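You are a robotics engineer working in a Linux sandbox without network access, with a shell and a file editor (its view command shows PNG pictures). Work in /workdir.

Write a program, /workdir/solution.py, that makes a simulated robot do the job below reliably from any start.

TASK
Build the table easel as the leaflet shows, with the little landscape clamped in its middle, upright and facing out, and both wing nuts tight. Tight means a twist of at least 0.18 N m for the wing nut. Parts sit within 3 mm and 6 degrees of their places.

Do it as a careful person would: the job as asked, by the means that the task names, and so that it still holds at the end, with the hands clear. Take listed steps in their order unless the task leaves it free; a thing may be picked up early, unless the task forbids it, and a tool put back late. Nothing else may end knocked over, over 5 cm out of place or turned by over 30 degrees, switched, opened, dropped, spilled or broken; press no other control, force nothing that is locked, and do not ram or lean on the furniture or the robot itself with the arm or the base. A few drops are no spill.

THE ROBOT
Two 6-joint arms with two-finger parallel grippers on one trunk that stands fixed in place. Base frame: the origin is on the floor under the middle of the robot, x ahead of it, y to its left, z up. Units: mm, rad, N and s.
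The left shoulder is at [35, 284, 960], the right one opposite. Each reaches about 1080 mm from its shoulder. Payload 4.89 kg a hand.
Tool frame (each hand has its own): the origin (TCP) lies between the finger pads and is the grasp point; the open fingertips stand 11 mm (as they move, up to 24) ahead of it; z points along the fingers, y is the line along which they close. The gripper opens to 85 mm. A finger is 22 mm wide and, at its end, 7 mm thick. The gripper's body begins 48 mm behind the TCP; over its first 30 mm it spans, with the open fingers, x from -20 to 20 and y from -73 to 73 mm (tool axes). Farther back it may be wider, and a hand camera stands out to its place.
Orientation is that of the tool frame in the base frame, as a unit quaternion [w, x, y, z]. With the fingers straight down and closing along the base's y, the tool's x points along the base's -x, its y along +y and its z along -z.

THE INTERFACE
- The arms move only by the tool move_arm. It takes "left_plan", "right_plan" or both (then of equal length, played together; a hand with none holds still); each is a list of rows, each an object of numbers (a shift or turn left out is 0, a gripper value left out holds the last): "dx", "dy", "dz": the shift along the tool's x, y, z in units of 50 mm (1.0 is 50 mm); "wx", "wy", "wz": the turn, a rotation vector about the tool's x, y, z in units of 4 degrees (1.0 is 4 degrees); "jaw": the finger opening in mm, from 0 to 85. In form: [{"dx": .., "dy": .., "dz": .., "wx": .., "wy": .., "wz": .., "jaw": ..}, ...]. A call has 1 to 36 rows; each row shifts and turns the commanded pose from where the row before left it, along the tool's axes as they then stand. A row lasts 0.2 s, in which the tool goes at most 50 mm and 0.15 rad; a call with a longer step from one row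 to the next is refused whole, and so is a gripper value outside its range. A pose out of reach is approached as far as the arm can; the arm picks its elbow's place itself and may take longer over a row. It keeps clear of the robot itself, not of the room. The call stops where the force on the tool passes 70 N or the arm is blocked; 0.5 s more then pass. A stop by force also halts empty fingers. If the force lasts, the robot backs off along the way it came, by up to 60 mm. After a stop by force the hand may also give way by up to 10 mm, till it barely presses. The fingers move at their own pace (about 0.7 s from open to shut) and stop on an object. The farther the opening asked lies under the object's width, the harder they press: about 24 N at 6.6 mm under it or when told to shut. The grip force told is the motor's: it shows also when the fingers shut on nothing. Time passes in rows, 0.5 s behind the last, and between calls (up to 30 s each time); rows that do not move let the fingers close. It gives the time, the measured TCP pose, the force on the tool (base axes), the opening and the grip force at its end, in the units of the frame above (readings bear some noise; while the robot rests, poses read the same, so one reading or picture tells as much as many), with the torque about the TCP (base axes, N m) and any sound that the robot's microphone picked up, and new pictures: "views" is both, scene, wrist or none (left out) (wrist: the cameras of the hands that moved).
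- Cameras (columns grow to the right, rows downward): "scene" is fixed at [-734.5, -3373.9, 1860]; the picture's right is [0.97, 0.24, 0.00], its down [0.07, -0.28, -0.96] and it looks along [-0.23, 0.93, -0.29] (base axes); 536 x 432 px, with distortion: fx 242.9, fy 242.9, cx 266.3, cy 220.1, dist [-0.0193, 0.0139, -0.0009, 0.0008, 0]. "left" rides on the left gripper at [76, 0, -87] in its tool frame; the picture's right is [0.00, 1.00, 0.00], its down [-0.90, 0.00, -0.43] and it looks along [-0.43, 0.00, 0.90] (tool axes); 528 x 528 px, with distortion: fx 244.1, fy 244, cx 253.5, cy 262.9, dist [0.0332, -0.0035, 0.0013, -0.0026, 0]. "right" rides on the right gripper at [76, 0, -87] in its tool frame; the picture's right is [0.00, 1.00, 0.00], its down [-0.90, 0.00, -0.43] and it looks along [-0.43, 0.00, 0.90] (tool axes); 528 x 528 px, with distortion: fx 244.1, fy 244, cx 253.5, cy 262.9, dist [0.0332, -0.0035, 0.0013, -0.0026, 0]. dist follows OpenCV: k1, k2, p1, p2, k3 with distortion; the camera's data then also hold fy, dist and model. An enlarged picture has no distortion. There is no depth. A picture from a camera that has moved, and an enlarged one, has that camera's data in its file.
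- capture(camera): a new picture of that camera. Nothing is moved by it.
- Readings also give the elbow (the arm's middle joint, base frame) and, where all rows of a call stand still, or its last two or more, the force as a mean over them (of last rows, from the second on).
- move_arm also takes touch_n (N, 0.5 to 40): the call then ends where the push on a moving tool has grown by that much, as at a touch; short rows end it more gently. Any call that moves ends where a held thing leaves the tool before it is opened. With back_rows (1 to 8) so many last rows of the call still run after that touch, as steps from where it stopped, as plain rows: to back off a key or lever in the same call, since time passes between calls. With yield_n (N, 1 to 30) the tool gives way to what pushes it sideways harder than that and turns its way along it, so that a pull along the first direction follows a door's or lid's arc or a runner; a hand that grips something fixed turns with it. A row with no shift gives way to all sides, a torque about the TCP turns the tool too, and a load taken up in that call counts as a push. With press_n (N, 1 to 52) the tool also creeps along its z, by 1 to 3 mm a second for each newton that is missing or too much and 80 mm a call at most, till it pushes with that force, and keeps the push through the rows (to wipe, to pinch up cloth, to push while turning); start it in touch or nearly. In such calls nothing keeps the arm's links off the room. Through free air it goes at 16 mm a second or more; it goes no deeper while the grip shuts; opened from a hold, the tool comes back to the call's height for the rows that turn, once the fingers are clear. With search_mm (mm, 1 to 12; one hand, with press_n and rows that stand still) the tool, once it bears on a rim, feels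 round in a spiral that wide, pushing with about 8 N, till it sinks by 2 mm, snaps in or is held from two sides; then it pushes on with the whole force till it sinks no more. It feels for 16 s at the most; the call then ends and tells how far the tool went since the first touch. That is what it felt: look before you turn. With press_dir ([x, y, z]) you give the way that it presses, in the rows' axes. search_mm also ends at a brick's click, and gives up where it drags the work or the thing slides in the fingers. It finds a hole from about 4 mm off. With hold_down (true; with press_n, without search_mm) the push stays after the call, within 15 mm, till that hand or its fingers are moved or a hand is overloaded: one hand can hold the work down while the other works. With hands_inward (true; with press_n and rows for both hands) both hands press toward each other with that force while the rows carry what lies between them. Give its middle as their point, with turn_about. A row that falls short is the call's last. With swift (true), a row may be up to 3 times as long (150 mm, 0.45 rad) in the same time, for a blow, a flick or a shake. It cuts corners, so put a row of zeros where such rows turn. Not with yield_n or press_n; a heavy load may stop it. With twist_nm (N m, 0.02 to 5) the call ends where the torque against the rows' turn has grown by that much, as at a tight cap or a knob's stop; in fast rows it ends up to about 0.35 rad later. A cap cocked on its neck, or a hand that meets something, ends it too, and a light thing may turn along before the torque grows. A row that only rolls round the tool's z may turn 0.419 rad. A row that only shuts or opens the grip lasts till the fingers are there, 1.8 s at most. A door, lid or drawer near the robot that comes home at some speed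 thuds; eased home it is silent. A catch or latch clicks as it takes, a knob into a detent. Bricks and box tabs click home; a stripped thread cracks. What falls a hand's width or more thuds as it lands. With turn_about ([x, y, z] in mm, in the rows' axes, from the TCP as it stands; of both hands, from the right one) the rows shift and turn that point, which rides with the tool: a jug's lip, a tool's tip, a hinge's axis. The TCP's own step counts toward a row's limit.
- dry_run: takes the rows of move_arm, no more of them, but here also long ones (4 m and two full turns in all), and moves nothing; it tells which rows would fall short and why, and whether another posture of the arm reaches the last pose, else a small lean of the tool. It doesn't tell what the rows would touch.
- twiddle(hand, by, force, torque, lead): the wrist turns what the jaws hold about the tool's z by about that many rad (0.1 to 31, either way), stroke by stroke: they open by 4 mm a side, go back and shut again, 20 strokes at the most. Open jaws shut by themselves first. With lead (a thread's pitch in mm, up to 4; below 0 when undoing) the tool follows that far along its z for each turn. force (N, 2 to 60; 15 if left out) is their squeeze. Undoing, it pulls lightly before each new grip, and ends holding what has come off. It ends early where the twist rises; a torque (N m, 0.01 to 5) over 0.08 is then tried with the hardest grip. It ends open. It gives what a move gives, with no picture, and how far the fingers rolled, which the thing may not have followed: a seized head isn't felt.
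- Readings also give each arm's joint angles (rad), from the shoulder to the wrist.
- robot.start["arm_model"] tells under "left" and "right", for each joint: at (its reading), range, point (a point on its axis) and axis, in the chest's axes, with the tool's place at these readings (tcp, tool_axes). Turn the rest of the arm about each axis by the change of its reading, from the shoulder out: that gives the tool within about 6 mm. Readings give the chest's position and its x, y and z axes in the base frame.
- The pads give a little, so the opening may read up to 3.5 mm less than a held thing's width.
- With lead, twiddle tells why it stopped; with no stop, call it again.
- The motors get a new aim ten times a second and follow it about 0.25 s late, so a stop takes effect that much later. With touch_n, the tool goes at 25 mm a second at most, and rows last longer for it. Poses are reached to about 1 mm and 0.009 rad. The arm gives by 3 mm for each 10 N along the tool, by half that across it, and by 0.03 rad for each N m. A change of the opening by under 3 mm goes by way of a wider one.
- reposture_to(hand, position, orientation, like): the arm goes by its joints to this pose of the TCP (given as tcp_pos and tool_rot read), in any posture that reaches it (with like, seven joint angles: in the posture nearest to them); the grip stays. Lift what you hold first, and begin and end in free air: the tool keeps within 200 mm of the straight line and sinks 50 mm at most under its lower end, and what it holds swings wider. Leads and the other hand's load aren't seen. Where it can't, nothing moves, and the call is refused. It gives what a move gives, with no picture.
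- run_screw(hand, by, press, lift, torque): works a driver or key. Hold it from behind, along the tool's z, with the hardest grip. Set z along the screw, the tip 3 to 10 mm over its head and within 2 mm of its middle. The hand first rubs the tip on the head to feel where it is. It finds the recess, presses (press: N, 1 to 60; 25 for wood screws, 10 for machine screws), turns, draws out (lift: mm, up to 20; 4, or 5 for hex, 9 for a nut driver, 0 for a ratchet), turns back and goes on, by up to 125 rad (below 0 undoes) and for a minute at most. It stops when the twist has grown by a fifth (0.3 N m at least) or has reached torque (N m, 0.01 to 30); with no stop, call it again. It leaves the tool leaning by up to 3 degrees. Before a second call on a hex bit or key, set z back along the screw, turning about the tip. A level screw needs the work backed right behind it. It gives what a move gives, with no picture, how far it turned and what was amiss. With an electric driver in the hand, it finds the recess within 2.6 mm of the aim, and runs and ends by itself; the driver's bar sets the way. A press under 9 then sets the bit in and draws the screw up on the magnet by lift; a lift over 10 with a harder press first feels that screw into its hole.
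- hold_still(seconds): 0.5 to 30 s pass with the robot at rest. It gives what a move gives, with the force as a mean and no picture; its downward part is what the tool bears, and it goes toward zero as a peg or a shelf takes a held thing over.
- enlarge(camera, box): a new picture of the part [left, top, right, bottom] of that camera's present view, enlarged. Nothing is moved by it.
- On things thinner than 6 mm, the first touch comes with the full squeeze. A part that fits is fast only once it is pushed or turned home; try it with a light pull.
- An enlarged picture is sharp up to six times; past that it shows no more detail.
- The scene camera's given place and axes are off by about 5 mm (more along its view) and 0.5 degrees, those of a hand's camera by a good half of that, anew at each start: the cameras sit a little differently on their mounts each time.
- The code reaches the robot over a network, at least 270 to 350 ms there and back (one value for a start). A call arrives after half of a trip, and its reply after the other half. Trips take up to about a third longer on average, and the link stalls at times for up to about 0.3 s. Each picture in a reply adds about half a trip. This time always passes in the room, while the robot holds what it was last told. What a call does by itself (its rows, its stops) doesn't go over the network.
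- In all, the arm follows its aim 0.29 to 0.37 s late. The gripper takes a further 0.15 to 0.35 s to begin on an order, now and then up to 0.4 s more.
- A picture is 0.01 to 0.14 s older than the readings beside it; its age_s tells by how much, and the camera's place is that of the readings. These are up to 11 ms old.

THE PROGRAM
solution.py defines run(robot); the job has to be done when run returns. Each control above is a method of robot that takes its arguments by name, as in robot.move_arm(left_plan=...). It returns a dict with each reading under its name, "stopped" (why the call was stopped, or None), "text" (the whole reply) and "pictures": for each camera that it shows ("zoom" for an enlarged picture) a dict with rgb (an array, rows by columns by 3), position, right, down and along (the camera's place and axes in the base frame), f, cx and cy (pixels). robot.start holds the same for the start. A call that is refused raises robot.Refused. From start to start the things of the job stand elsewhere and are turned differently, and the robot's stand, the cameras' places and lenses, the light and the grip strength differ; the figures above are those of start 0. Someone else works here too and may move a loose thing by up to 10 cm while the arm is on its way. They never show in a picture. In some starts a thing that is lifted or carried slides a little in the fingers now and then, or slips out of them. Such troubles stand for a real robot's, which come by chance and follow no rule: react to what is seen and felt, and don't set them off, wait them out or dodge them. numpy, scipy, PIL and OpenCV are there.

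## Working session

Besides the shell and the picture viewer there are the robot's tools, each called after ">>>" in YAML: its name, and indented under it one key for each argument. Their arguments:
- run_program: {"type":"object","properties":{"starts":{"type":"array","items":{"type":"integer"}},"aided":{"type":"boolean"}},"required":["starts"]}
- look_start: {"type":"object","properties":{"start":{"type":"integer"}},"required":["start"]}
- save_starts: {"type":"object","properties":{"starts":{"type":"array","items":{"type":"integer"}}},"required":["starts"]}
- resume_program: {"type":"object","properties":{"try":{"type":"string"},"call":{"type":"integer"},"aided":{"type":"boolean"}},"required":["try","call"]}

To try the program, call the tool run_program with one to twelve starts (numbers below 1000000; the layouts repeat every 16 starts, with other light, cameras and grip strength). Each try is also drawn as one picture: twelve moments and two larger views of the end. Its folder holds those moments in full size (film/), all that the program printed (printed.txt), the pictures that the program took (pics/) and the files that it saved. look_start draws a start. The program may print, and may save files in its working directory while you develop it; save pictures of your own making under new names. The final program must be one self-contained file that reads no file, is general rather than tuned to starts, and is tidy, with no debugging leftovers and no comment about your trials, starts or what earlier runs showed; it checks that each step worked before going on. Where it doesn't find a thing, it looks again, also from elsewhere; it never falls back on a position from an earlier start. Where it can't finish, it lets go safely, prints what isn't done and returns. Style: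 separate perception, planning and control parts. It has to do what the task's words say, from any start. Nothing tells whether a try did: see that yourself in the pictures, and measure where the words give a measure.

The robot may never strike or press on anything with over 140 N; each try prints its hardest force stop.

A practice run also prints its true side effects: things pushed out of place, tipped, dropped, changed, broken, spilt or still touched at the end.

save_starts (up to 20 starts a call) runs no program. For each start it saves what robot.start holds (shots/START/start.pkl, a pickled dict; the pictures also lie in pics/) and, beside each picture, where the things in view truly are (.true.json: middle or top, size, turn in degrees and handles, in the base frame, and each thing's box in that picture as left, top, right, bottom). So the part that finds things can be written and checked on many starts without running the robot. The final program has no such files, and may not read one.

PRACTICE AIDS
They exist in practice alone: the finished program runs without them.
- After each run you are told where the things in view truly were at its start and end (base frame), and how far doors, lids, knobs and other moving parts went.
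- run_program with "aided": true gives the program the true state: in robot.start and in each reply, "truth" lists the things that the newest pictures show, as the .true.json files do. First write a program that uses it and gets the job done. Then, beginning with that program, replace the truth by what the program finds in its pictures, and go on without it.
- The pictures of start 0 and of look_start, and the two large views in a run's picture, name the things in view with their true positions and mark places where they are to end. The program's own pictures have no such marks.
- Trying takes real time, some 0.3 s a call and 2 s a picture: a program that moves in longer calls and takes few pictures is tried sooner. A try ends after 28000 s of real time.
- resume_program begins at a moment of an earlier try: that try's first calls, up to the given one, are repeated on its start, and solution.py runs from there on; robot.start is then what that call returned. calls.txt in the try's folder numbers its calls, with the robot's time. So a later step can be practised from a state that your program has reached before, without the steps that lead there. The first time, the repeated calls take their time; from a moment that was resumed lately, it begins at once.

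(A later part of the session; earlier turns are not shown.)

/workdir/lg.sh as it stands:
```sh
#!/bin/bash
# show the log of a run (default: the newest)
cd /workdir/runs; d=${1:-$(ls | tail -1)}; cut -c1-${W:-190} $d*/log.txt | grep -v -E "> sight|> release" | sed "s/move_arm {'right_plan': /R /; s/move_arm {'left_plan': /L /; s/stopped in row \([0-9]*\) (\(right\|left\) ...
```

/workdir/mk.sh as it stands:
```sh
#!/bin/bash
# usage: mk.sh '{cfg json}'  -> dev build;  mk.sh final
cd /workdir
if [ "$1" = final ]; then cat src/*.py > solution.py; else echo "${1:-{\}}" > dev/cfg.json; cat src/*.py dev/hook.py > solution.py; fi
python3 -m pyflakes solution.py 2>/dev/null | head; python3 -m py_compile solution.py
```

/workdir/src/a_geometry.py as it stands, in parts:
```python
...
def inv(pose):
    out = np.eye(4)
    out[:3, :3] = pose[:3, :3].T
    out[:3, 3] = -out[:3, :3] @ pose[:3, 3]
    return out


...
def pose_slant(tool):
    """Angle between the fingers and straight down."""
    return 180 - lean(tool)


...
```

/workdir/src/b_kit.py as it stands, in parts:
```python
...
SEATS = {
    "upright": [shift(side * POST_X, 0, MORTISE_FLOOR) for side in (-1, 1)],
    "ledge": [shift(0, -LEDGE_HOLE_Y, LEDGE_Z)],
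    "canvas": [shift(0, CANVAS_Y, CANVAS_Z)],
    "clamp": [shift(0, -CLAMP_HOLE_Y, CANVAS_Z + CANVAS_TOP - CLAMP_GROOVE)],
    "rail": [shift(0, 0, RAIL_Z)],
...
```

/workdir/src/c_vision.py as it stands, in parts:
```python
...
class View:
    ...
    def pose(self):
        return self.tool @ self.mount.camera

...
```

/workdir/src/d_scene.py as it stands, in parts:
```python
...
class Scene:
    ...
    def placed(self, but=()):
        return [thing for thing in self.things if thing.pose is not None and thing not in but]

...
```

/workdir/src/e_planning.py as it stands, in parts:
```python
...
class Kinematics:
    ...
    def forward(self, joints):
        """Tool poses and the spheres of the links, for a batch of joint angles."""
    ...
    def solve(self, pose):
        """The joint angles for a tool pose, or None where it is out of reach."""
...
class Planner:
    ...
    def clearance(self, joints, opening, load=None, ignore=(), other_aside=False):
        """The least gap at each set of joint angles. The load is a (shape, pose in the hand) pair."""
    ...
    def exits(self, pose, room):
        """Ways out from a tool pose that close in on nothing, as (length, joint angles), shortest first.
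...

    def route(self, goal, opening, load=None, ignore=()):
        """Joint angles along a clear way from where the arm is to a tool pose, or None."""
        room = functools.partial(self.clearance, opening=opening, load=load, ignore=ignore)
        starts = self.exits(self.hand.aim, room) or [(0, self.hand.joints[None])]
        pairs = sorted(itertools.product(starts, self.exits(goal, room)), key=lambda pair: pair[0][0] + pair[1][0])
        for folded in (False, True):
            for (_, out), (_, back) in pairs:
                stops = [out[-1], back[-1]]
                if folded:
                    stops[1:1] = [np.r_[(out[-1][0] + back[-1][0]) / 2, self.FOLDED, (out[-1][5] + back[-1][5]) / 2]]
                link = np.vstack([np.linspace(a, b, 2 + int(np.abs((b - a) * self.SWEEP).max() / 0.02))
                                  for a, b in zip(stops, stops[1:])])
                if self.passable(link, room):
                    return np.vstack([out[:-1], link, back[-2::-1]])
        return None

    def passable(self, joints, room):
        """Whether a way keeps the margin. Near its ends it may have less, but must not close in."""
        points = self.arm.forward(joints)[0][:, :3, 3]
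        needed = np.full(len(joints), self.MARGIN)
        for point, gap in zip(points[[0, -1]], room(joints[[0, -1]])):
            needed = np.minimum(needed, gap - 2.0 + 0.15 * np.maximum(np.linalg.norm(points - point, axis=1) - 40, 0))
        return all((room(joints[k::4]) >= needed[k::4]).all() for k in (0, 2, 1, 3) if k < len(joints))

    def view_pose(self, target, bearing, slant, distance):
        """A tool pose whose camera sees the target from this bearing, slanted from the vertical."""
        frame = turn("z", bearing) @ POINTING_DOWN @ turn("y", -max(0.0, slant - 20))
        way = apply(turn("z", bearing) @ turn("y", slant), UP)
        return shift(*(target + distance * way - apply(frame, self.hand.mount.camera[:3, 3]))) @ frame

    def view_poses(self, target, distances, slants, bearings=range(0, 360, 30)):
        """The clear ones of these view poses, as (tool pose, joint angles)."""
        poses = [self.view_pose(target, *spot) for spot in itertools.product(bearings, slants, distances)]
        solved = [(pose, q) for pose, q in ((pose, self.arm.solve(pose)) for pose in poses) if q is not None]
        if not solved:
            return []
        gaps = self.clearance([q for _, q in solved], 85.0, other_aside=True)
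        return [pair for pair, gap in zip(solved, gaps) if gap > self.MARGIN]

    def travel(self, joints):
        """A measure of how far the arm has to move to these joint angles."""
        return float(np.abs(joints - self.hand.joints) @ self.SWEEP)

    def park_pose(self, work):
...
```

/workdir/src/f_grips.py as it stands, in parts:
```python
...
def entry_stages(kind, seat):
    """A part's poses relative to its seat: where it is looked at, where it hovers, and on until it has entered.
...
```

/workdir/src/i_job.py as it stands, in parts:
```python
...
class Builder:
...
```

```bash
cd /workdir && cat src/d_detect.py src/d_scene.py
```

```text
# ======================================================================================
# Perception, part 2: finding things on the table, and calibrating a camera on them.
# ======================================================================================

def ramp(value, low, high):
    return np.clip((value - low) / (high - low), 0, 1)


def hues(view):
    """How much redder and how much bluer than the table each pixel is, as logarithms."""
    return cv2.split(view.chroma - view.mount.table_colour)


def brassy(view):
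    red, blue = hues(view)
    return ramp(blue + 1.5 * np.maximum(red - 0.05, 0), -0.15, -0.5) * ramp(red, -0.3, -0.2)


def papery(view):
    red, blue = hues(view)
    return ramp(blue - red, 0.18, 0.32) * ramp(red, -0.45, -0.35) * ramp(view.lab[..., 0], 25, 40)


def painted(view):
    """The blues and greens of the landscape, which neither wood nor bare canvas has."""
    return ramp(hues(view)[0], -0.3, -0.42)


def vivid(view):
    """Colours far from the line on which those of paper and of all woods lie."""
    red, blue = hues(view)
    along = np.clip(0.6 * red - 0.8 * blue, -0.35, 0.25)
    return ramp(np.hypot(red - 0.6 * along, blue + 0.8 * along), 0.15, 0.3)


class Ground:
    """A square grid over the table, onto which pictures are laid at a chosen height."""

    def __init__(self, centre, radius, cell=2.5):
        self.cell = cell
        steps = np.arange(-radius, radius, cell)
        self.xy = np.stack(np.meshgrid(steps, steps), axis=-1) + centre[:2]

    def level(self, z):
        return np.dstack([self.xy, np.full(self.xy.shape[:2], z)])

    def laid(self, view, z, image):
        """An image of the view as it falls on the level z, and how well each cell is seen."""
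        local = apply(inv(view.pose), self.level(z))
        pixels = project(view.lens, local)
        steepness = np.maximum(view.eye[2] - z, 0) / np.linalg.norm(local, axis=2)
        return sample(image, pixels), sample(view.clear, pixels) * (local[..., 2] > 20) * steepness ** 3

    def fused(self, views, z, images, blockers=()):
        """The mean of the views' images on a level, leaving out what the blockers hide."""
        total, weights = 0.0, 0.03
        for view, image in zip(views, images):
            values, weight = self.laid(view, z, image)
            weight = weight * (1 - self.laid(view, z, view.covered(blockers))[0])
            total, weights = total + weight * values, weights + weight
        return np.float32(total / weights)

    def edge_field(self, views, z):
        """How edge-like the views find each cell on a level: a complex number at twice the edge's angle."""
        total, weights = 0.0, 0.1
        for view in views:
            lab, weight = self.laid(view, z, view.lab)
            slope = cv2.Sobel(lab, cv2.CV_32F, 1, 0, scale=1 / 8) + 1j * cv2.Sobel(lab, cv2.CV_32F, 0, 1, scale=1 / 8)
            field = -(slope ** 2).sum(axis=2)
            total, weights = total + weight * field / (np.abs(field) + 9.0), weights + weight
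        return ndimage.gaussian_filter(np.complex64(total / weights), 0.6)

    def mean_under(self, image, offsets, yaw):
        """For each cell, the image's mean over these offsets (mm) from it, turned by the yaw."""
        cells = np.rint(apply(turn("z", yaw), offsets)[:, :2] / self.cell).astype(int)
        pad, size = np.abs(cells).max(), len(image)
        padded, total = np.pad(image, pad), np.zeros_like(image)
        for column, row in cells + pad:
            total += padded[row:row + size, column:column + size]
        return total / len(cells)

    def best_places(self, score_at, yaws, z, count):
        """The poses at the highest local maxima of a score over cells and yaws."""
        best, best_yaw = np.zeros(self.xy.shape[:2], np.float32), np.zeros(self.xy.shape[:2])
        for yaw in yaws:
            score = score_at(yaw)
            best_yaw[score > best] = yaw
            best = np.maximum(best, score)
        tops = np.argwhere((best >= ndimage.maximum_filter(best, round(60 / self.cell))) & (best > 0))
        tops = [tuple(top) for top in tops[np.argsort(-best[tuple(tops.T)])[:count]]]
        return [shift(*self.xy[top], z) @ turn("z", best_yaw[top]) for top in tops]


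def table_height(views, centre):
    """The level on which two views agree best."""
    ground = Ground(centre, 350, 3.0)
    levels = np.arange(450.0, min(view.eye[2] for view in views) - 200, 4.0)
    scores = []
    for z in levels:
        (a, seen_a), (b, seen_b) = (ground.laid(view, z, view.lab) for view in views)
        a, b = (np.tanh((lab - cv2.GaussianBlur(lab, (0, 0), 2.0)) / 1.5) for lab in (a, b))
        both = cv2.erode(np.float32(np.minimum(seen_a, seen_b) > 0.2), np.ones((9, 9)))[..., None]
        scores.append((a * b * both).sum() / math.sqrt((a * a * both).sum() * (b * b * both).sum() + 1e5))
    return levels[np.argmax(scores)]


def outline_places(shape, rest, yaws, views, ground, table, count):
    """Places on the table where the top edges of a shape, resting so, lie on edges of the views."""
    points, tangents = apply(rest, shape.points), shape.tangents @ rest[:3, :3].T
    top = points[:, 2].max()
    sides = []
    for axis in (0, 1):
        edge = points[(points[:, 2] > top - 3.0) & (np.abs(tangents[:, axis]) > 0.9)]
        edge = edge[np.unique(np.rint(edge[:, :2] / np.roll((7.0, 2.0), axis)), axis=0, return_index=True)[1]]
        sides += [(1 - 2 * axis, edge[side * edge[:, 1 - axis] > 0]) for side in (-1, 1)]
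    field = ground.edge_field(views, table + top)

    def score_at(yaw):
        along = np.float32((field * np.complex64(np.exp(-2j * yaw * DEG))).real)
        return math.prod(ground.mean_under(np.maximum(sign * along, 0), edge, yaw) + 0.02 for sign, edge in sides)

    return ground.best_places(score_at, yaws, table, count)


def patch_places(image, inside, outsides, yaws, ground, table, count):
    """Places on the table where an image is high on the inside points and low on each group outside."""
    def score_at(yaw):
        around = [ground.mean_under(image, points, yaw) for points in outsides]
        return ground.mean_under(image, inside, yaw) - np.max(around, axis=0) - 0.05

    return ground.best_places(score_at, yaws, table, count)


def nut_places(views, ground, table, count, blockers):
    image = ground.fused(views, table + 9, map(brassy, views), blockers)
    inside = np.vstack([circle((0, 0, 0), 5, 8), box_corners((-15, -12, -9, 9, 12, 15), (0,), (0,))])
    outsides = [box_corners((-4, 0, 4), (-10.5, 10.5), (0,)), circle((0, 0, 0), 28, 12)]
    return patch_places(image, inside, outsides, range(0, 180, 15), ground, table, count)


def leaflet_places(views, ground, table, count, blockers):
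    image = ground.fused(views, table, map(papery, views), blockers)
    along = np.linspace(-200, 200, 21)
    front = box_corners(along, (-106,), (0,))
    outsides = [np.vstack([front[::2], box_corners((-240, -222, 222, 240), (-90, -80), (0,))]), front]
    inside = box_corners(along, (-88, -62), (0,))
    return patch_places(image, inside, outsides, range(0, 360, 3), ground, table, count)


def table_colour(views, centre, table):
    """The commonest chroma on the table around a point."""
    laid = [Ground(centre, 200, 5.0).laid(view, table, view.chroma) for view in views]
    return np.median(np.vstack([chroma[weight > 0.05] for chroma, weight in laid]), axis=0)


def vivid_patches(views, ground, table, blockers):
    """Points of the table that large things of vivid colours stand on or hide: other people's things."""
    coloured = np.uint8(ground.fused(views, table + 20, map(vivid, views), blockers) > 0.4)
    labels, count = ndimage.label(cv2.dilate(coloured, np.ones((round(28 / ground.cell),) * 2)))
    mask = np.zeros_like(coloured)
    for label in range(1, count + 1):
        cells = np.argwhere((labels == label) & (coloured > 0))[:, ::-1]
        if len(cells) * ground.cell ** 2 > 2500:
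            cv2.fillConvexPoly(mask, cv2.convexHull(np.int32(cells)), 1)
    return ground.xy[mask > 0]


def colour_share(test, pose, points, views, blockers):
    """How much of a colour the views show at these points of a thing, or None if they hardly show them."""
    total = weights = 0.0
    for view in views:
        spots = apply(pose, points)
        pixels = view.pixels(spots[view.shows(spots, blockers)])
        if len(pixels) > 2:
            breadth = np.linalg.svd(pixels - pixels.mean(axis=0), compute_uv=False).min()
            total, weights = total + breadth * sample(test(view), pixels[None]).mean(), weights + breadth
    return total / weights if weights > 0.02 * np.linalg.norm(np.ptp(points, axis=0)) else None


def calibrate(mount, shape, pose, views, freedom, blockers=()):
    """Correct a camera's mount so that all its views show the shape at one pose. Returns that pose."""
    spread = np.r_[np.full(3, 4.0), np.full(3, 0.3 * DEG)]
    loose = freedom_in(np.eye(4), (5, 5, 5), (0.4, 0.4, 0.8))
    seen_at = [fit_pose(shape, pose, [view], loose, blockers) for view in views]
    size = 6 + freedom.shape[1]
    for reach in (2.0, 3.0, 2.5, 2.0, 1.5):
        matrix, vector = np.eye(size), np.r_[-pose_twist(mount.correction) / spread, np.zeros(size - 6)]
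        for view, own in zip(views, seen_at):
            for edges in visible_edges(shape, own, [view], blockers):
                offsets, scores = edges.match(reach)
                found = edges.pixels + offsets[:, None] * edges.normals
                misses = ((found - view.pixels(apply(pose, edges.points))) * edges.normals).sum(axis=1)
                local = inv(view.pose) @ pose
                pull = edges.pull @ local[:3, :3].T
                slopes = np.c_[-np.c_[pull, np.cross(apply(local, edges.points), pull)] * spread,
                               edges.slopes @ freedom]
                weighted = slopes.T * robust_weights(offsets, scores, edges, reach) * 0.12
                matrix, vector = matrix + weighted @ slopes, vector + weighted @ misses
        step = np.linalg.solve(matrix, vector)
        mount.correction = mount.correction @ twist_pose(step[:6] * spread)
        pose = pose @ twist_pose(freedom @ step[6:])
        seen_at = [pose] * len(views)
    return pose


# ======================================================================================
# Perception, part 3: what is known of the things on the table.
# ======================================================================================

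class Thing:
    """A part or other thing; its pose is None while it is lost or in a hand."""

    def __init__(self, kind):
        self.kind, self.shape = kind, SHAPES[kind]
        self.pose = None
        self.seat = None

    @property
    def corners(self):
        return apply(self.pose, self.shape.corners)

    @property
    def middle(self):
        return (self.corners.min(axis=0) + self.corners.max(axis=0)) / 2


def upright_frame(shape, pose):
    """In the shape's frame: a frame under its middle with the axes of the robot's base."""
    corners = apply(pose, shape.corners)
    return inv(pose) @ shift(*corners.mean(axis=0)[:2], corners[:, 2].min())


def sliding(shape, pose, distance, angle, height=0.0):
    """The freedom of a thing that may have slid and turned on the table."""
    return freedom_in(upright_frame(shape, pose), (distance, distance, height), (0, 0, angle))


def best_views(shape, pose, views, blockers, count=4):
    """The views that show most of a shape, largest."""
    def worth(view):
        edges = Edges(shape, pose, view, blockers)
        return np.linalg.norm(edges.pull, axis=1).sum()
    return sorted(views, key=worth, reverse=True)[:count] if len(views) > count else views


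class Scene:
    """The table, the things on it, and the room that they leave."""

    CLUTTER_HEIGHT = 115.0
    LIKE = 0.62
    MARKS = {"upright": (brassy, 0.25, box_corners((-1, 1), (-1, 1), (250, 256, 262))),
             "nut": (brassy, 0.25, np.vstack([circle((0, 0, 10.8), 5.5, 6), box_corners((-13, 13), (0,), (12, 15))])),
             "canvas": (painted, 0.25, box_corners((-60, -20, 20, 60), (-8.2,), (40, 70, 100))),
             "leaflet": (papery, 0.7, np.array([(x, 0.362 * z - 97, z) for x in range(-190, 200, 38)
                                                for z in (15, 90, 165, 240)]))}

    def __init__(self, headroom):
        self.headroom = headroom
        self.table = None
        self.clutter = self.patch = None
        self.holder_empty = False
        kinds = "base canvas holder leaflet ledge clamp rail upright upright nut nut".split()
        self.things = [Thing(kind) for kind in kinds]
        self.base, self.canvas, self.holder, self.leaflet = self.things[:4]

    def of_kind(self, kind):
        return [thing for thing in self.things if thing.kind == kind]

    def placed(self, but=()):
        return [thing for thing in self.things if thing.pose is not None and thing not in but]

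    def easel(self):
        return [self.base] + [thing for thing in self.things if thing.seat is not None]

    def move_easel(self, pose):
        """Note a new pose of the base; the mounted parts go along."""
        motion = pose @ inv(self.base.pose)
        for part in self.easel():
            part.pose = motion @ part.pose

    def face_from_leaflet(self):
        """The base is the same both ways round: call the side away from the leaflet its front."""
        if self.base.pose[:3, 1] @ self.leaflet.pose[:3, 1] < 0:
            self.base.pose = self.base.pose @ turn("z", 180)

    def open_seats(self, kind):
        taken = [thing.seat[:3, 3] for thing in self.of_kind(kind) if thing.seat is not None]
        return [seat for seat in SEATS[kind] if not any(np.allclose(seat[:3, 3], spot) for spot in taken)]

    def blockers(self, *but):
        return [(thing.shape, thing.pose) for thing in self.placed(but)]

    def gaps(self, spheres, ignore=()):
        """Each sphere's clearance. Until the table is surveyed, all under the headroom counts as taken."""
        points = spheres[..., :3].reshape(-1, 3)
        gaps = points[:, 2] - (self.table if self.clutter is not None else self.headroom)
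        if "table" in ignore:
            gaps += 1000
        for thing in self.placed(ignore):
            local = apply(inv(thing.pose), points)
            near = (np.maximum(thing.shape.low - local, local - thing.shape.high) < 90).all(axis=1)
            for solid in thing.shape.solids if near.any() else ():
                gaps[near] = np.minimum(gaps[near], solid.clearance(local[near]))
            if thing is self.leaflet:
                gaps = np.minimum(gaps, 110 - local[:, 1])
        if self.clutter is not None:
            above = points[:, 2] - self.table - self.CLUTTER_HEIGHT
            low = above < 90
            beside = self.clutter.query(points[low, :2], distance_upper_bound=90)[0]
            gaps[low] = np.minimum(gaps[low], np.hypot(np.maximum(above[low], 0), beside) - 2)
        return gaps.reshape(spheres.shape[:-1]) - spheres[..., 3]

    def rest_of(self, thing):
        """Of the ways in which a thing may rest on the bare table, the one nearest to its pose."""
        rest = max(RESTS[thing.kind], key=lambda rest: rest[2, :3] @ thing.pose[2, :3])
        return raised(rest, -HOLDER_FLOOR) if thing is self.canvas else rest

    def mark_ground(self):
        """Note the patch of the table that the things have shown to be there."""
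        corners = np.vstack([thing.corners for thing in self.placed([self.leaflet])])[:, :2]
        self.patch = ConvexHull(corners).equations

    def supports(self, thing, pose):
        return (apply(pose, thing.shape.corners)[:, :2] @ self.patch[:, :2].T + self.patch[:, 2] < 8).all()

    def spots(self):
        """Points of the patch with the most room around them, some way apart."""
        points = Ground(self.base.middle, 450, 15.0).level(self.table + 10).reshape(-1, 3)
        rooms = np.minimum(self.gaps(np.c_[points, 0 * points[:, 0]], ["table"]),
                           20 - (points[:, :2] @ self.patch[:, :2].T + self.patch[:, 2]).max(axis=1))
        spots = []
        for k in np.argsort(-rooms):
            if rooms[k] > 30 and len(spots) < 10 and all(np.linalg.norm(points[k] - spot) > 55 for spot in spots):
                spots.append(points[k])
        return spots

    def map_clutter(self, views):
        ground = Ground(self.base.middle, 640, 4.0)
        patches = vivid_patches(views, ground, self.table, self.blockers())
        self.clutter = cKDTree(np.vstack([patches, ground.xy[0, 0] - 1e4]))

    def is_taken(self, thing, pose):
        """Whether the thing, at this pose, would lie in another."""
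        points = apply(pose, thing.shape.points[::5] * 0.8 + thing.shape.corners.mean(axis=0) * 0.2)
        inside = np.zeros(len(points), bool)
        for other in self.placed([thing, self.holder]):
            for solid in other.shape.solids:
                inside |= solid.clearance(apply(inv(other.pose), points)) < 2.0
        return inside.mean() > 0.12

    def likeness(self, thing, pose, views):
        """How well the views bear out the thing at a pose, from 0 to 1: by its edges, and its colour if it tells."""
        blockers = self.blockers(thing)
        score = agreement(thing.shape, pose, best_views(thing.shape, pose, views, blockers), blockers)
        if thing is self.leaflet:
            score = min(1.0, 1.6 * score)
        if thing.kind in self.MARKS:
            test, full, points = self.MARKS[thing.kind]
            opaque = [(thing.shape, pose)] if thing in (self.canvas, self.leaflet) else []
            share = colour_share(test, pose, points, views, blockers + opaque)
            score *= 0.8 if share is None else 0.5 + 0.5 * ramp(share, 0.4 * full, full)
        return score

    def places(self, thing, rest, views, centre, radius):
        blockers = self.blockers(thing)
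        if thing is self.leaflet:
            return leaflet_places(views, Ground(centre, radius + 100, 4.0), self.table, 4, blockers)
        if thing.kind == "nut":
            return nut_places(views, Ground(centre, radius), self.table, 7, blockers)
        yaws = np.arange(0, 360 if thing.kind in ONE_SIDED else 180, 2.5)
        places = outline_places(thing.shape, rest, yaws, views, Ground(centre, radius), self.table, 3)
        return places + [place @ turn("z", 180) for place in places if thing.kind in ONE_SIDED]

    def candidates(self, thing, views, centre, radius):
        """Poses on the table at which the views may show a thing, as (likeness, pose), best first."""
        blockers, found = self.blockers(thing), []
        distance, angle = {"nut": (3, 8), "leaflet": (10, 1.5)}.get(thing.kind, (3, 1.5))
        for rest in RESTS[thing.kind]:
            for place in self.places(thing, rest, views, centre, radius):
                pose = place @ rest
                if not self.is_taken(thing, pose):
                    pose = fit_pose(thing.shape, pose, best_views(thing.shape, pose, views, blockers),
                                    sliding(thing.shape, pose, distance, angle), blockers)
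                    found.append((self.likeness(thing, pose, views), pose))
        return sorted(found, key=lambda pair: -pair[0])

    def find(self, things, views, centre, radius):
        """Look for the lost ones of these things. Returns those that are still lost."""
        for kind in dict.fromkeys(thing.kind for thing in things if thing.pose is None):
            lost = [thing for thing in things if thing.kind == kind and thing.pose is None]
            for likeness, pose in self.candidates(lost[0], views, centre, radius):
                if lost and likeness > self.LIKE and not self.is_taken(lost[0], pose):
                    self.put(lost.pop(0), pose)
        return [thing for thing in things if thing.pose is None]

    def put(self, thing, pose):
        """Note where a loose thing lies. The canvas's holder is under it until it is first taken out."""
        thing.pose = pose
        if thing is self.canvas and not self.holder_empty:
            self.holder.pose = raised(pose, -HOLDER_FLOOR)
```

```bash
cd /workdir && cat dev/lib.py dev/p1.py dev/mont.py; ls runs; ls runs/015_start0; ./lg.sh 015 | tail -50
```

```text
import sys, glob, json, pickle, time
sys.path.insert(0,'/workdir/dev')
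from mont import mont
for f in sorted(glob.glob('/workdir/src/*.py')): exec(compile(open(f).read(),f,'exec'))
np.set_printoptions(precision=2,suppress=True,linewidth=160)
def truth_of(s):
    th={}
    for c in ['left','right','scene']:
        for t in json.load(open(f'/workdir/shots/{s%16}/pics/000_{c}.true.json'))['things']: th[(t['name'],tuple(t['centre']))]=t
    return list(th.values())
def draw(shape,pose,view,blockers=(),im=None):
    im=np.asarray(view.lens['rgb'])[...,::-1].copy() if im is None else im
    e=Edges(shape,pose,view,blockers)
    if len(e.points)==0: return im
    o,s=e.match(1.5)
    for p,oo,ss in zip(e.pixels,o,s):
        cv2.circle(im,tuple(np.rint(p*16).astype(int)),14,(0,255,0) if abs(oo)<1.8*e.slack and ss>.2 else (0,0,255),-1,cv2.LINE_AA,4)
    return im
def load_survey(s):
    d=pickle.load(open(f'/workdir/data/s{s}.pkl','rb')); st=d['start']; side=d['main']
    m=Mount(pose_from_axes(st['arm_model'][side]['tool_axes'],st[side+'_tcp_pos']),st['pictures'][side])
    return d,m,[View(p,m,85) for p in d['wide']],[View(p,m,85) for p in d['zoom']]
def load_fits(run):
    F=pickle.load(open(f'/workdir/runs/{run}/fits.pkl','rb')); cache={}
    for f in F:
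        vs=[]
        for lens,given,corr,col,op in f['views']:
            if id(lens) not in cache:
                m=Mount.__new__(Mount); m.given,m.correction,m.table_colour,m.lens=given,corr,col,lens
                cache[id(lens)]=View(lens,m,op)
            vs.append(cache[id(lens)])
        f['views']=vs; f['shape']=SHAPES[f['kind']]; f['blockers']=[(SHAPES[k],p) for k,p in f['blockers']]
    return F
exec(open('/workdir/dev/lib.py').read())
NAMES={'base':'easel base','upright':'easel upright','ledge':'dark easel ledge','canvas':'little landscape','clamp':'pale easel clamp','rail':'head rail','nut':'wing nut','leaflet':'leaflet'}
cal=pickle.load(open('/workdir/data/cal.pkl','rb'))
import os
def scene_of(s):
    f=f'/workdir/data/scene{s}.pkl'
    sc=Scene(1000)
    if not os.path.exists(f):
        d,m,w,z=load_survey(s); m.correction=cal[s][0]; base=cal[s][1]; m.table_colour=table_colour(w,base[:3,3],720)
        sc.table=base[2,3]; sc.base.pose=base
        lost=sc.find([t for t in sc.things if t.kind!='holder'],w,base[:3,3],520); sc.map_clutter(w)
        print('lost',[t.kind for t in lost],'leaflet',sc.leaflet.pose[:3,3],heading(sc.leaflet.pose),'canvas',heading(sc.canvas.pose))
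        pickle.dump((sc.table,[t.pose for t in sc.things],sc.clutter),open(f,'wb'))
    sc.table,poses,sc.clutter=pickle.load(open(f,'rb'))
    for t,p in zip(sc.things,poses): t.pose=p
    sc.mark_ground(); return sc
class R: pass
def rig(s,sc):
    r=R(); r.start=pickle.load(open(f'/workdir/shots/{s}/start.pkl','rb'))
    hands=[Hand(r,'left'),Hand(r,'right')]; hands[1].calibrated=True
    return [Planner(hands[0],hands[1],sc),Planner(hands[1],hands[0],sc)]
if __name__=='__main__':
  for s in map(int,sys.argv[1:]):
    for flip in (0,180):
        sc=scene_of(s); pl=rig(s,sc); ch=Chooser(sc,pl); t0=time.time()
        base=sc.base.pose
        if (base[:3,1]@sc.leaflet.pose[:3,1]<0): base=base@turn('z',180)
        base=base@turn('z',flip)
        print(s,flip,end=': ')
        for kind in ('upright','ledge','canvas','clamp','rail','nut'):
            for th,seat in zip(sc.of_kind(kind),SEATS[kind]):
                for k in range(3):
                    c=ch.choose(th,base@seat)
                    if c is None: print(kind[:3].upper(),'NONE',end=' | '); break
                    tool=th.pose@c.grip.pose
                    print(kind[:3],c.planner.hand.side[0],'%.1f'%c.cost,'t%.0f'%pose_slant(tool),'RELAY' if c.seat is None else '',end='| ')
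                    c.planner.hand.calibrated=True
                    th.pose=c.goal
                    if c.seat is not None: break
                th.pose=base@seat; th.seat=seat
        print(round(time.time()-t0))
import sys,pickle,cv2,numpy as np,glob,json,os
def load(f):
    if f.endswith('.pkl'): return pickle.load(open(f,'rb'))['rgb'][...,::-1].copy()
    return cv2.imread(f)
def mont(ims,cols,out,size=528,names=None):
    T=[]
    for k,i in enumerate(ims):
        s=size/max(i.shape[:2]); i=cv2.resize(i,None,fx=s,fy=s,interpolation=cv2.INTER_AREA if s<1 else cv2.INTER_CUBIC)
        t=np.zeros((size,size,3),np.uint8); t[:i.shape[0],:i.shape[1]]=i[:size,:size]
        if names: cv2.putText(t,names[k],(4,16),0,0.55,(255,255,0),1,cv2.LINE_AA)
        T.append(t)
    while len(T)%cols: T.append(np.zeros_like(T[0]))
    cv2.imwrite(out,np.vstack([np.hstack(T[r:r+cols]) for r in range(0,len(T),cols)]))
if __name__=='__main__':
    cols=int(sys.argv[1]); size=int(sys.argv[2]); fs=sys.argv[3:]
    mont([load(f) for f in fs],cols,'/workdir/pics/t.png',size,[os.path.basename(f)[:-4] for f in fs])
002_start1
003_start0
004_start0
005_start0
006_start0
007_start1
007_start2
008_start0
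008_start10
008_start11
008_start12
008_start13
008_start3
008_start4
008_start5
008_start6
008_start7
008_start8
008_start9
009_start0
010_start0
011_start0
012_start0
013_start0
014_start0
015_start0
calls.txt
film
film.png
fits.pkl
log.txt
ov_048_0.jpg
ov_055_0.jpg
ov_055_1.jpg
ov_063_0.jpg
ov_065_0.jpg
ov_072_0.jpg
ov_072_1.jpg
ov_081_0.jpg
ov_084_0.jpg
pics
printed.txt
solution.py
state_46.pkl
state_63.pkl
state_81.pkl
state_88.pkl
 #66 t171 R 1} tcp [550.8 -91.9 798.9] F [0.5 0.1 -0.2] T [1. 0. 1.] gap 12.3 
 #67 t174 R 10, touch_n: 5.0} tcp [550.8 -91.7 762.1] F [0.3 -0.3 -0.3] T [-1. -3. 0.] gap 12.3 
 #68 t176 R 1} [0.0] tcp [550.9 -91.7 762.1] F [0.9 0.1 -0.4] T [-4. -8. 0.] gap 6.8 
 #69 t178 R 5} tcp [550.3 -91. 801.8] F [0.1 -1. -1.8] T [-6. 4. 0.] gap 6.8 
> insert
 #70 t185 R 25} tcp [671.9 13.8 1040.1] F [-0.2 0.5 -2.5] T [-1. 2. -1.] gap 6.8 
 fit ledge moved [0.7 -0.7 0.1 -0. -0.3 -0.1] agree 0.95 vs truth [-0.1 -1. 0.2] yaw -0.5 tilt 0.2/0
 fit base moved [1. 0.8 -0. 0. 0. 0.3] agree 0.91 vs truth [-0.7 -0.5 -0.6] yaw -0.2 tilt 0.0/0
 fit upright moved [0. -0. 0. 0. 0. 0.] agree 0.00 vs truth [-0.2 -0.3 -0.7] yaw -0.2 tilt 0.2/0
 fit upright moved [0. 0. 0. 0. 0. 0.] agree 0.00 vs truth [-0.1 -0.6 -0.6] yaw 0.0 tilt 0.5/0
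 #73 t188 R 1} tcp [674.3 16.1 1039.6] F [0.4 0.2 -1.4] T [-5. 1. 0.] gap 6.8 
 #74 t191 R 13, touch_n: 3.0} tcp [674.3 17.2 1029.3] F [0.1 -1.1 -3.1] T [-2. 3. -1.] gap 6.8 
 #75 t200 R 36, touch_n: 8.0} tcp [673.3 17.4 921.4] F [-0.4 -0.8 -1.2] T [-11. 3. -11.] gap 6.8 
 #76 t207 R 32, touch_n: 8.0} tcp [673.7 17. 825.5] F [0.6 -0.1 -1.7] T [-4. 1. -5.] gap 6.8 
 #77 t209 R 9, touch_n: 5.0} tcp [674. 16.7 823.8] F [-0.5 -0.6 0.9] T [-1. -7. -3.] gap 6.8 row7: TOUCH 
 #78 t210 R 1} tcp [673.9 17.1 823.9] F [0.3 -1.9 0.4] T [-10. -3. -5.] gap 6.8 
 #79 t212 R 1} [12.099999999999998] tcp [673.8 17.2 823.9] F [-0.2 0.2 -0.5] T [4. -2. 3.] gap 12.7 
 #80 t214 R 6} tcp [673.6 17.1 869.1] F [-1.2 -0.4 -0.5] T [1. 0. -4.] gap 12.7 
 fit base moved [-0.4 1.1 0.1 0. 0. 0.6] agree 0.93 vs truth [-0.4 -1.4 -0.5] yaw 0.4 tilt 0.0/0
 fit ledge moved [-0.3 -1.7 0. 0.6 0. -0.6] agree 0.67 vs truth [0.1 -1.2 -1. ] yaw 0.5 tilt 0.6/1
STATE 81
> mount canvas
< next_carry cpu 1 canvas right cost 5.1 slant 15 open 32 
> approach canvas
 #82 t225 R 36} [32.0] tcp [872.5 -70.6 960.5] F [-0.5 0.5 0. ] T [-5. 0. 1.] gap 32.2 
 #83 t227 R 4} tcp [897.5 -76.8 897.1] F [-0.3 -0.7 0.1] T [2. 0. -2.] gap 32.2 
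 fit canvas moved [-1.6 1.4 -0.1 0. 0. -0. ] agree 0.87 vs truth [-0.4 1.3 -0.8] yaw -0.2 tilt 0.0/0
> take canvas
 #85 t229 R 1} tcp [899.9 -76.2 890.7] F [-0.2 -0.2 0.1] T [1. 3. 1.] gap 32.2 
 #86 t232 R 10, touch_n: 5.0} tcp [906.2 -84.9 855.2] F [-0.1 0. -0.4] T [1. 2. 5.] gap 32.2 
 #87 t234 R 1} [0.0] tcp [906.3 -84.8 855.2] F [-0.5 -0.8 0.4] T [1. -2. -2.] gap 16.0 
 #88 t236 R 5} tcp [905.9 -84.9 896.5] F [-1.1 -0.6 -0.9] T [2. -5. -1.] gap 16.0 
> insert
ution.py", line 1885, in mount
 return self.insert(carry)
 ~~~~~~~~~~~^^^^^^^
 File "solution.py", line 1954, in g
 try: r = f(*a, **k)
 ~^^^^^^^^^
 File "solution.py", line 1844, in insert
 self.rig.go(carry.planner, self.scene.base.pose @ seat @ stages[0] @ inv(hand.held))
 ~~~~~~~~~~~^^^^^^^^^^^^^^^^^^^^^^^^^^^^^^^^^^^^^^^^^^^^^^^^^^^^^^^^^^^^^^^^^^^^^^^^^
 File "solution.py", line 1587, in go
 self.follow_route(planner, goal, jaw, ignore)
 ~~~~~~~~~~~~~~~~~^^^^^^^^^^^^^^^^^^^^^^^^^^^^
 File "solution.py", line 1594, in follow_route
 raise Trouble(f"the {hand.side} arm finds no clear way")
<run_path>.Trouble: the right arm finds no clear way

STATE 88
```

View /workdir/start0/pics/000_right.png

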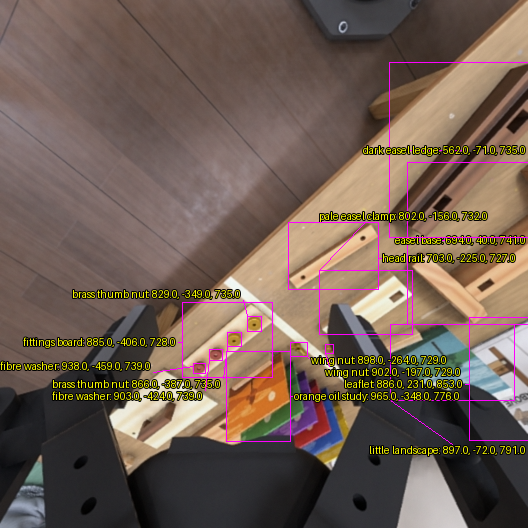

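```bash
cd /workdir && cat >> dev/lib.py <<'EOF'
class FakeRobot: pass
def offline_state(f):
    st = pickle.load(open(f, 'rb')); robot=FakeRobot(); robot.start = st['start']; b = Builder(robot); sc = b.scene
    vars(sc).update(st['scene']); b.rig.centre = st['centre']; b.rig.parked = [b.rig.planners[i] for i in st['parked']]
    for t, d in zip(sc.things, st['things']): vars(t).update(d)
    for p, d in zip(b.rig.planners, st['hands']):
        vars(p.hand).update(d['hand']); vars(p.hand.mount).update(d['mount']); p.hand.load = None if d['load'] is None else sc.things[d['load']]
    return b
EOF
cat > dev/t1.py <<'EOF'
exec(open('/workdir/dev/lib.py').read())
b=offline_state('/workdir/runs/015_start0/state_88.pkl'); sc=b.scene
pl=b.rig.planners[1]; h=pl.hand
seat=SEATS['canvas'][0]
goal=sc.base.pose@seat@entry_stages('canvas',seat)[0]@inv(h.held)
load=(h.load.shape,h.held)
room=functools.partial(pl.clearance,opening=16,load=load)
print('start',room(h.joints[None]),'goal',room(pl.arm.solve(goal)[None]), h.joints, pl.arm.solve(goal))
for name,p in (('s',h.aim),('g',goal)):
    for L,j in pl.exits(p,room): print(name,L,room(j)[[0,-1]])
q=pl.arm.solve(goal)[None]
for t in sc.placed():
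    print(t.kind, pl.clearance(q,16,load,[x for x in sc.things if x is not t]+['table']), pl.clearance(h.joints[None],16,load,[x for x in sc.things if x is not t]+['table']))
EOF
OMP_NUM_THREADS=1 python3 dev/t1.py
```

```text
start [28.65] goal [6.34] [0.29 1.22 0.31 1.6  1.82 1.27] [0.49 0.62 1.31 2.03 1.81 1.15]
s 0 [26.5 26.5]
s 48 [26.5  33.53]
s 108 [26.5  59.03]
s 180 [26.5  48.16]
g 0 [6.34 6.34]
g 48 [ 6.34 26.93]
g 72 [ 6.34 33.28]
g 108 [ 6.34 33.41]
g 120 [ 6.34 33.44]
g 180 [ 6.34 38.11]
g 252 [ 6.34 74.03]
g 264 [ 6.34 88.43]
g 336 [  6.34 107.62]
g 360 [  6.34 106.76]
g 432 [ 6.34 97.76]
base [55.8] [36.95]
holder [117.14] [28.65]
leaflet [117.14] [73.89]
ledge [6.34] [41.07]
clamp [73.47] [72.82]
rail [117.14] [73.89]
upright [26.12] [73.89]
upright [17.5] [57.78]
nut [117.14] [50.47]
nut [117.14] [73.89]
```

View /workdir/runs/015_start0/film.png

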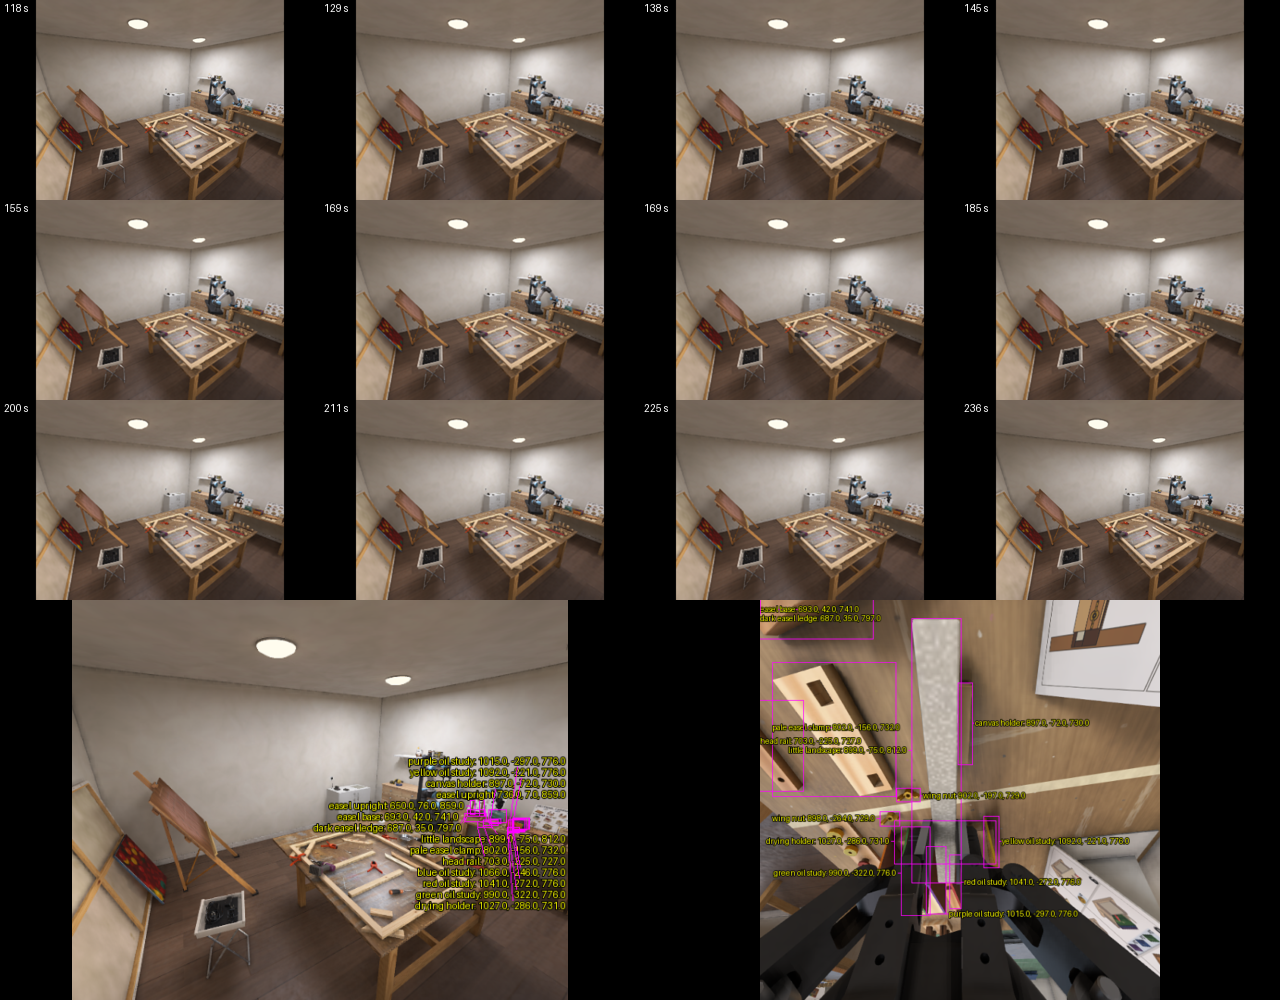

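```bash
cd /workdir && python3 - <<'EOF'
import re
s=open('src/e_planning.py').read()
old=s[s.index("    def route(self, goal"):s.index("    def passable(")]
new='''    def route(self, goal, opening, load=None, ignore=()):
        """Joint angles along a clear way from where the arm is to a tool pose, or None."""
        room = functools.partial(self.clearance, opening=opening, load=load, ignore=ignore)
        starts = self.exits(self.hand.aim, room) or [(0, self.hand.joints[None])]
        ends = self.exits(goal, room)
        for (_, out), (_, back) in sorted(itertools.product(starts, ends), key=lambda pair: pair[0][0] + pair[1][0]):
            way = self.extended(out, back[-1], room)
            if way is not None:
                return np.vstack([way, back[-2::-1]])
        return self.detour([way for _, way in starts], [way for _, way in ends], room) if ends else None

    def extended(self, way, joints, room):
        """A way, led on to these joint angles, or None if that is not passable."""
        link = np.linspace(way[-1], joints, 2 + int(np.abs((joints - way[-1]) * self.SWEEP).max() / 0.02))
        return np.vstack([way[:-1], link]) if self.passable(link, room) else None

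    def detour(self, starts, ends, room):
        """A route by way of scattered postures, the nearest first: ways grow from both ends till two meet."""
        random = np.random.default_rng(0)
        a, b = starts[0][0], ends[0][0]
        folded = np.r_[(a[0] + b[0]) / 2, self.FOLDED, (a[5] + b[5]) / 2]
        stops = random.dirichlet((0.6, 0.6, 0.6), 700) @ np.array([a, b, folded]) + random.normal(0, 0.25, (700, 6))
        stops = np.clip(stops, *self.arm.limits.T)
        level = self.arm.forward(np.vstack([a, b, stops]))[0][:, 2, 2]
        stops = stops[level[2:] < level[:2].max() + 0.2]
        stops = stops[room(stops) > self.MARGIN + 10]
        for stop in sorted(stops, key=lambda stop: self.apart(a, stop) + self.apart(stop, b))[::2]:
            grown = []
            for ways in starts, ends:
                nearest = sorted(ways, key=lambda way: self.apart(way[-1], stop))[:2]
                way = next((way for way in (self.extended(way, stop, room) for way in nearest) if way is not None), None)
                if way is not None:
                    ways.append(way)
                    grown.append(way)
            if len(grown) == 2:
                return self.shortened(np.vstack([grown[0], grown[1][-2::-1]]), room)
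        return None

    def shortened(self, way, room):
        """A way with its needless bends cut off."""
        for share in (0.1, 0.25, 0.4, 0.55):
            start = int(share * len(way))
            for end in range(int(0.9 * len(way)), start + 4, -max(3, len(way) // 8)):
                cut = self.extended(way[:start + 1], way[end], room)
                if cut is not None:
                    way = np.vstack([cut, way[end + 1:]])
                    break
        return way

'''
s=s.replace(old,new)
s=s.replace('''    def travel(self, joints):
        """A measure of how far the arm has to move to these joint angles."""
        return float(np.abs(joints - self.hand.joints) @ self.SWEEP)
''','''    def apart(self, a, b):
        """A measure of how far the arm has to move between two sets of joint angles."""
        return float(np.abs(a - b) @ self.SWEEP)

    def travel(self, joints):
        return self.apart(self.hand.joints, joints)
''')
open('src/e_planning.py','w').write(s)
EOF
cat > dev/t1.py <<'EOF'
exec(open('/workdir/dev/lib.py').read())
b=offline_state('/workdir/runs/015_start0/state_88.pkl'); sc=b.scene
pl=b.rig.planners[1]; h=pl.hand
seat=SEATS['canvas'][0]
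goal=sc.base.pose@seat@entry_stages('canvas',seat)[0]@inv(h.held)
load=(h.load.shape,h.held)
t0=time.time()
r=pl.route(goal,16,load); print(time.time()-t0,len(r))
P=pl.arm.forward(r)[0]
for p,g in list(zip(P,pl.clearance(r,16,load)))[::4]: print(p[:3,3],round(pose_slant(p)),round(g))
EOF
OMP_NUM_THREADS=1 python3 dev/t1.py
```

```text
8.286579847335815 52
[905.59 -84.2  895.53] 15 27
[892.2  -89.51 943.53] 15 34
[883.13 -82.33 988.65] 15 47
[ 873.09  -71.84 1032.39] 17 45
[ 860.38  -62.39 1075.46] 18 53
[ 845.08  -54.07 1117.69] 21 55
[ 817.09  -42.54 1151.31] 22 51
[ 755.68  -22.41 1161.69] 18 39
[ 701.89  -10.56 1156.14] 16 34
[ 675.87   -6.88 1126.49] 15 38
[ 675.87   -6.88 1078.49] 15 33
[ 675.87   -6.88 1030.49] 15 33
[675.87  -6.88 982.49] 15 23
```

```bash
cd /workdir && ./mk.sh '{"state":"/workdir/runs/015_start0/state_81.pkl","keep":1}' && head -3 runs/015_start0/calls.txt && tail -3 runs/015_start0/calls.txt
```

```text
1 4.0 s move_arm
2 6.8 s move_arm
3 7.0 s capture
86 231.9 s move_arm
87 233.7 s move_arm
88 235.7 s move_arm
```

>>> resume_program:
  try: "015_start0"
  call: 81
  aided: true

```text
start 0: the program ran to its end; ended at 220 s after 2 calls; force stops 0; side effects: none; picture: runs/016_start0/film.png
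truly, at the start (base frame, mm): easel base middle [694.0, 40.0, 741.0], turned -40.0 degrees; easel upright middle [537.0, 112.0, 727.0], turned -49.0 degrees; easel upright middle [448.0, 138.0, 727.0], turned -44.0 degrees; dark easel ledge middle [562.0, -71.0, 735.0], turned -30.0 degrees; little landscape middle [897.0, -72.0, 791.0], turned -56.0 degrees; pale easel clamp middle [802.0, -156.0, 732.0], turned -43.0 degrees; head rail middle [703.0, -225.0, 727.0], turned -51.0 degrees; wing nut middle [898.0, -264.0, 729.0], turned 57.0 degrees; wing nut middle [902.0, -197.0, 729.0], turned 46.0 degrees; brass thumb nut middle [829.0, -349.0, 735.0], turned -45.0 degrees; brass thumb nut middle [866.0, -387.0, 735.0], turned -45.0 degrees; leaflet middle [886.0, 231.0, 853.0], turned -47.0 degrees; fittings board middle [885.0, -406.0, 728.0], turned -45.0 degrees; fibre washer middle [903.0, -424.0, 739.0], turned -45.0 degrees; orange oil study middle [965.0, -348.0, 776.0], turned -45.0 degrees; fibre washer middle [938.0, -459.0, 739.0], turned -45.0 degrees
truly, at the end (base frame, mm): easel base middle [694.0, 40.0, 741.0], turned -40.0 degrees; easel upright middle [567.0, -11.0, 727.0], turned 73.0 degrees; easel upright middle [736.0, 5.0, 859.0], turned -40.0 degrees; dark easel ledge middle [562.0, -71.0, 735.0], turned -30.0 degrees; little landscape middle [897.0, -72.0, 791.0], turned -56.0 degrees; pale easel clamp middle [802.0, -156.0, 732.0], turned -43.0 degrees; head rail middle [703.0, -225.0, 727.0], turned -51.0 degrees; wing nut middle [898.0, -264.0, 729.0], turned 57.0 degrees; wing nut middle [902.0, -197.0, 729.0], turned 46.0 degrees; brass thumb nut middle [829.0, -349.0, 735.0], turned -45.0 degrees; brass thumb nut middle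 [866.0, -387.0, 735.0], turned -45.0 degrees; fittings board middle [885.0, -406.0, 728.0], turned -45.0 degrees; fibre washer middle [903.0, -424.0, 739.0], turned -45.0 degrees; orange oil study middle [965.0, -348.0, 776.0], turned -45.0 degrees; fibre washer middle [938.0, -459.0, 739.0], turned -45.0 degrees; green oil study middle [990.0, -322.0, 776.0], turned -45.0 degrees
Refused: row 1 steps farther than a row can; nothing moved
calls 82 cpu 4 real 12
```

```bash
cd /workdir && ls -l --time-style=full-iso runs/008*/calls.txt runs/008*/solution.py | awk '{print $7,$9}' | sort | head -30; diff <(cut -d' ' -f1-4 runs/015_start0/calls.txt | head -82) <(cut -d' ' -f1-4 runs/016_start0/calls.txt) | head -20; python3 - <<'EOF'
import pickle
st=pickle.load(open('/workdir/shots/0/start.pkl','rb'))
print(st['arm_model']['right']['range'])
print(st.keys())
EOF
```

```text
00:00:00.000000000 runs/008_start0/calls.txt
00:00:00.000000000 runs/008_start10/calls.txt
00:00:00.000000000 runs/008_start11/calls.txt
00:00:00.000000000 runs/008_start12/calls.txt
00:00:00.000000000 runs/008_start13/calls.txt
00:00:00.000000000 runs/008_start3/calls.txt
00:00:00.000000000 runs/008_start4/calls.txt
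00:00:00.000000000 runs/008_start5/calls.txt
00:00:00.000000000 runs/008_start6/calls.txt
00:00:00.000000000 runs/008_start7/calls.txt
00:00:00.000000000 runs/008_start8/calls.txt
00:00:00.000000000 runs/008_start9/calls.txt
19:23:15.850805345 runs/008_start5/solution.py
19:23:16.879966072 runs/008_start0/solution.py
19:23:17.095490555 runs/008_start13/solution.py
19:23:17.536328533 runs/008_start3/solution.py
19:23:48.087171276 runs/008_start12/solution.py
19:23:51.406490394 runs/008_start6/solution.py
19:23:54.039138681 runs/008_start9/solution.py
19:23:54.177035109 runs/008_start11/solution.py
19:24:29.811679359 runs/008_start8/solution.py
19:24:33.297961398 runs/008_start10/solution.py
19:24:35.520937435 runs/008_start4/solution.py
19:24:38.145777083 runs/008_start7/solution.py
48,82c48,82
< 48 128.8 s enlarge
< 49 130.6 s move_arm
< 50 133.6 s move_arm
< 51 135.4 s move_arm
< 52 137.3 s move_arm
< 53 144.8 s move_arm
< 54 145.1 s capture
< 55 145.6 s enlarge
< 56 147.5 s move_arm
< 57 152.5 s move_arm
< 58 154.9 s move_arm
< 59 157.4 s move_arm
< 60 158.6 s move_arm
< 61 160.2 s move_arm
< 62 162.4 s move_arm
< 63 162.7 s capture
< 64 169.1 s move_arm
< 65 169.4 s enlarge
< 66 170.9 s move_arm
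[[-2.96706, 2.96706], [-1.65806, 1.95477], [0.0, 0.0], [0.03491, 2.86234], [-1.15192, 4.76475], [-2.96706, 2.96706], [-3.05433, 3.05433]]
dict_keys(['stopped', 'text', 't', 'left_tcp_pos', 'left_tool_rot', 'left_ft_force', 'left_ft_torque', 'left_finger_gap', 'left_grasp_force', 'left_joint angles', 'left_elbow', 'right_tcp_pos', 'right_tool_rot', 'right_ft_force', 'right_ft_torque', 'right_finger_gap', 'right_grasp_force', 'right_joint angles', 'right_elbow', 'chest position', 'chest axes', 'pictures', 'arm_model'])
```

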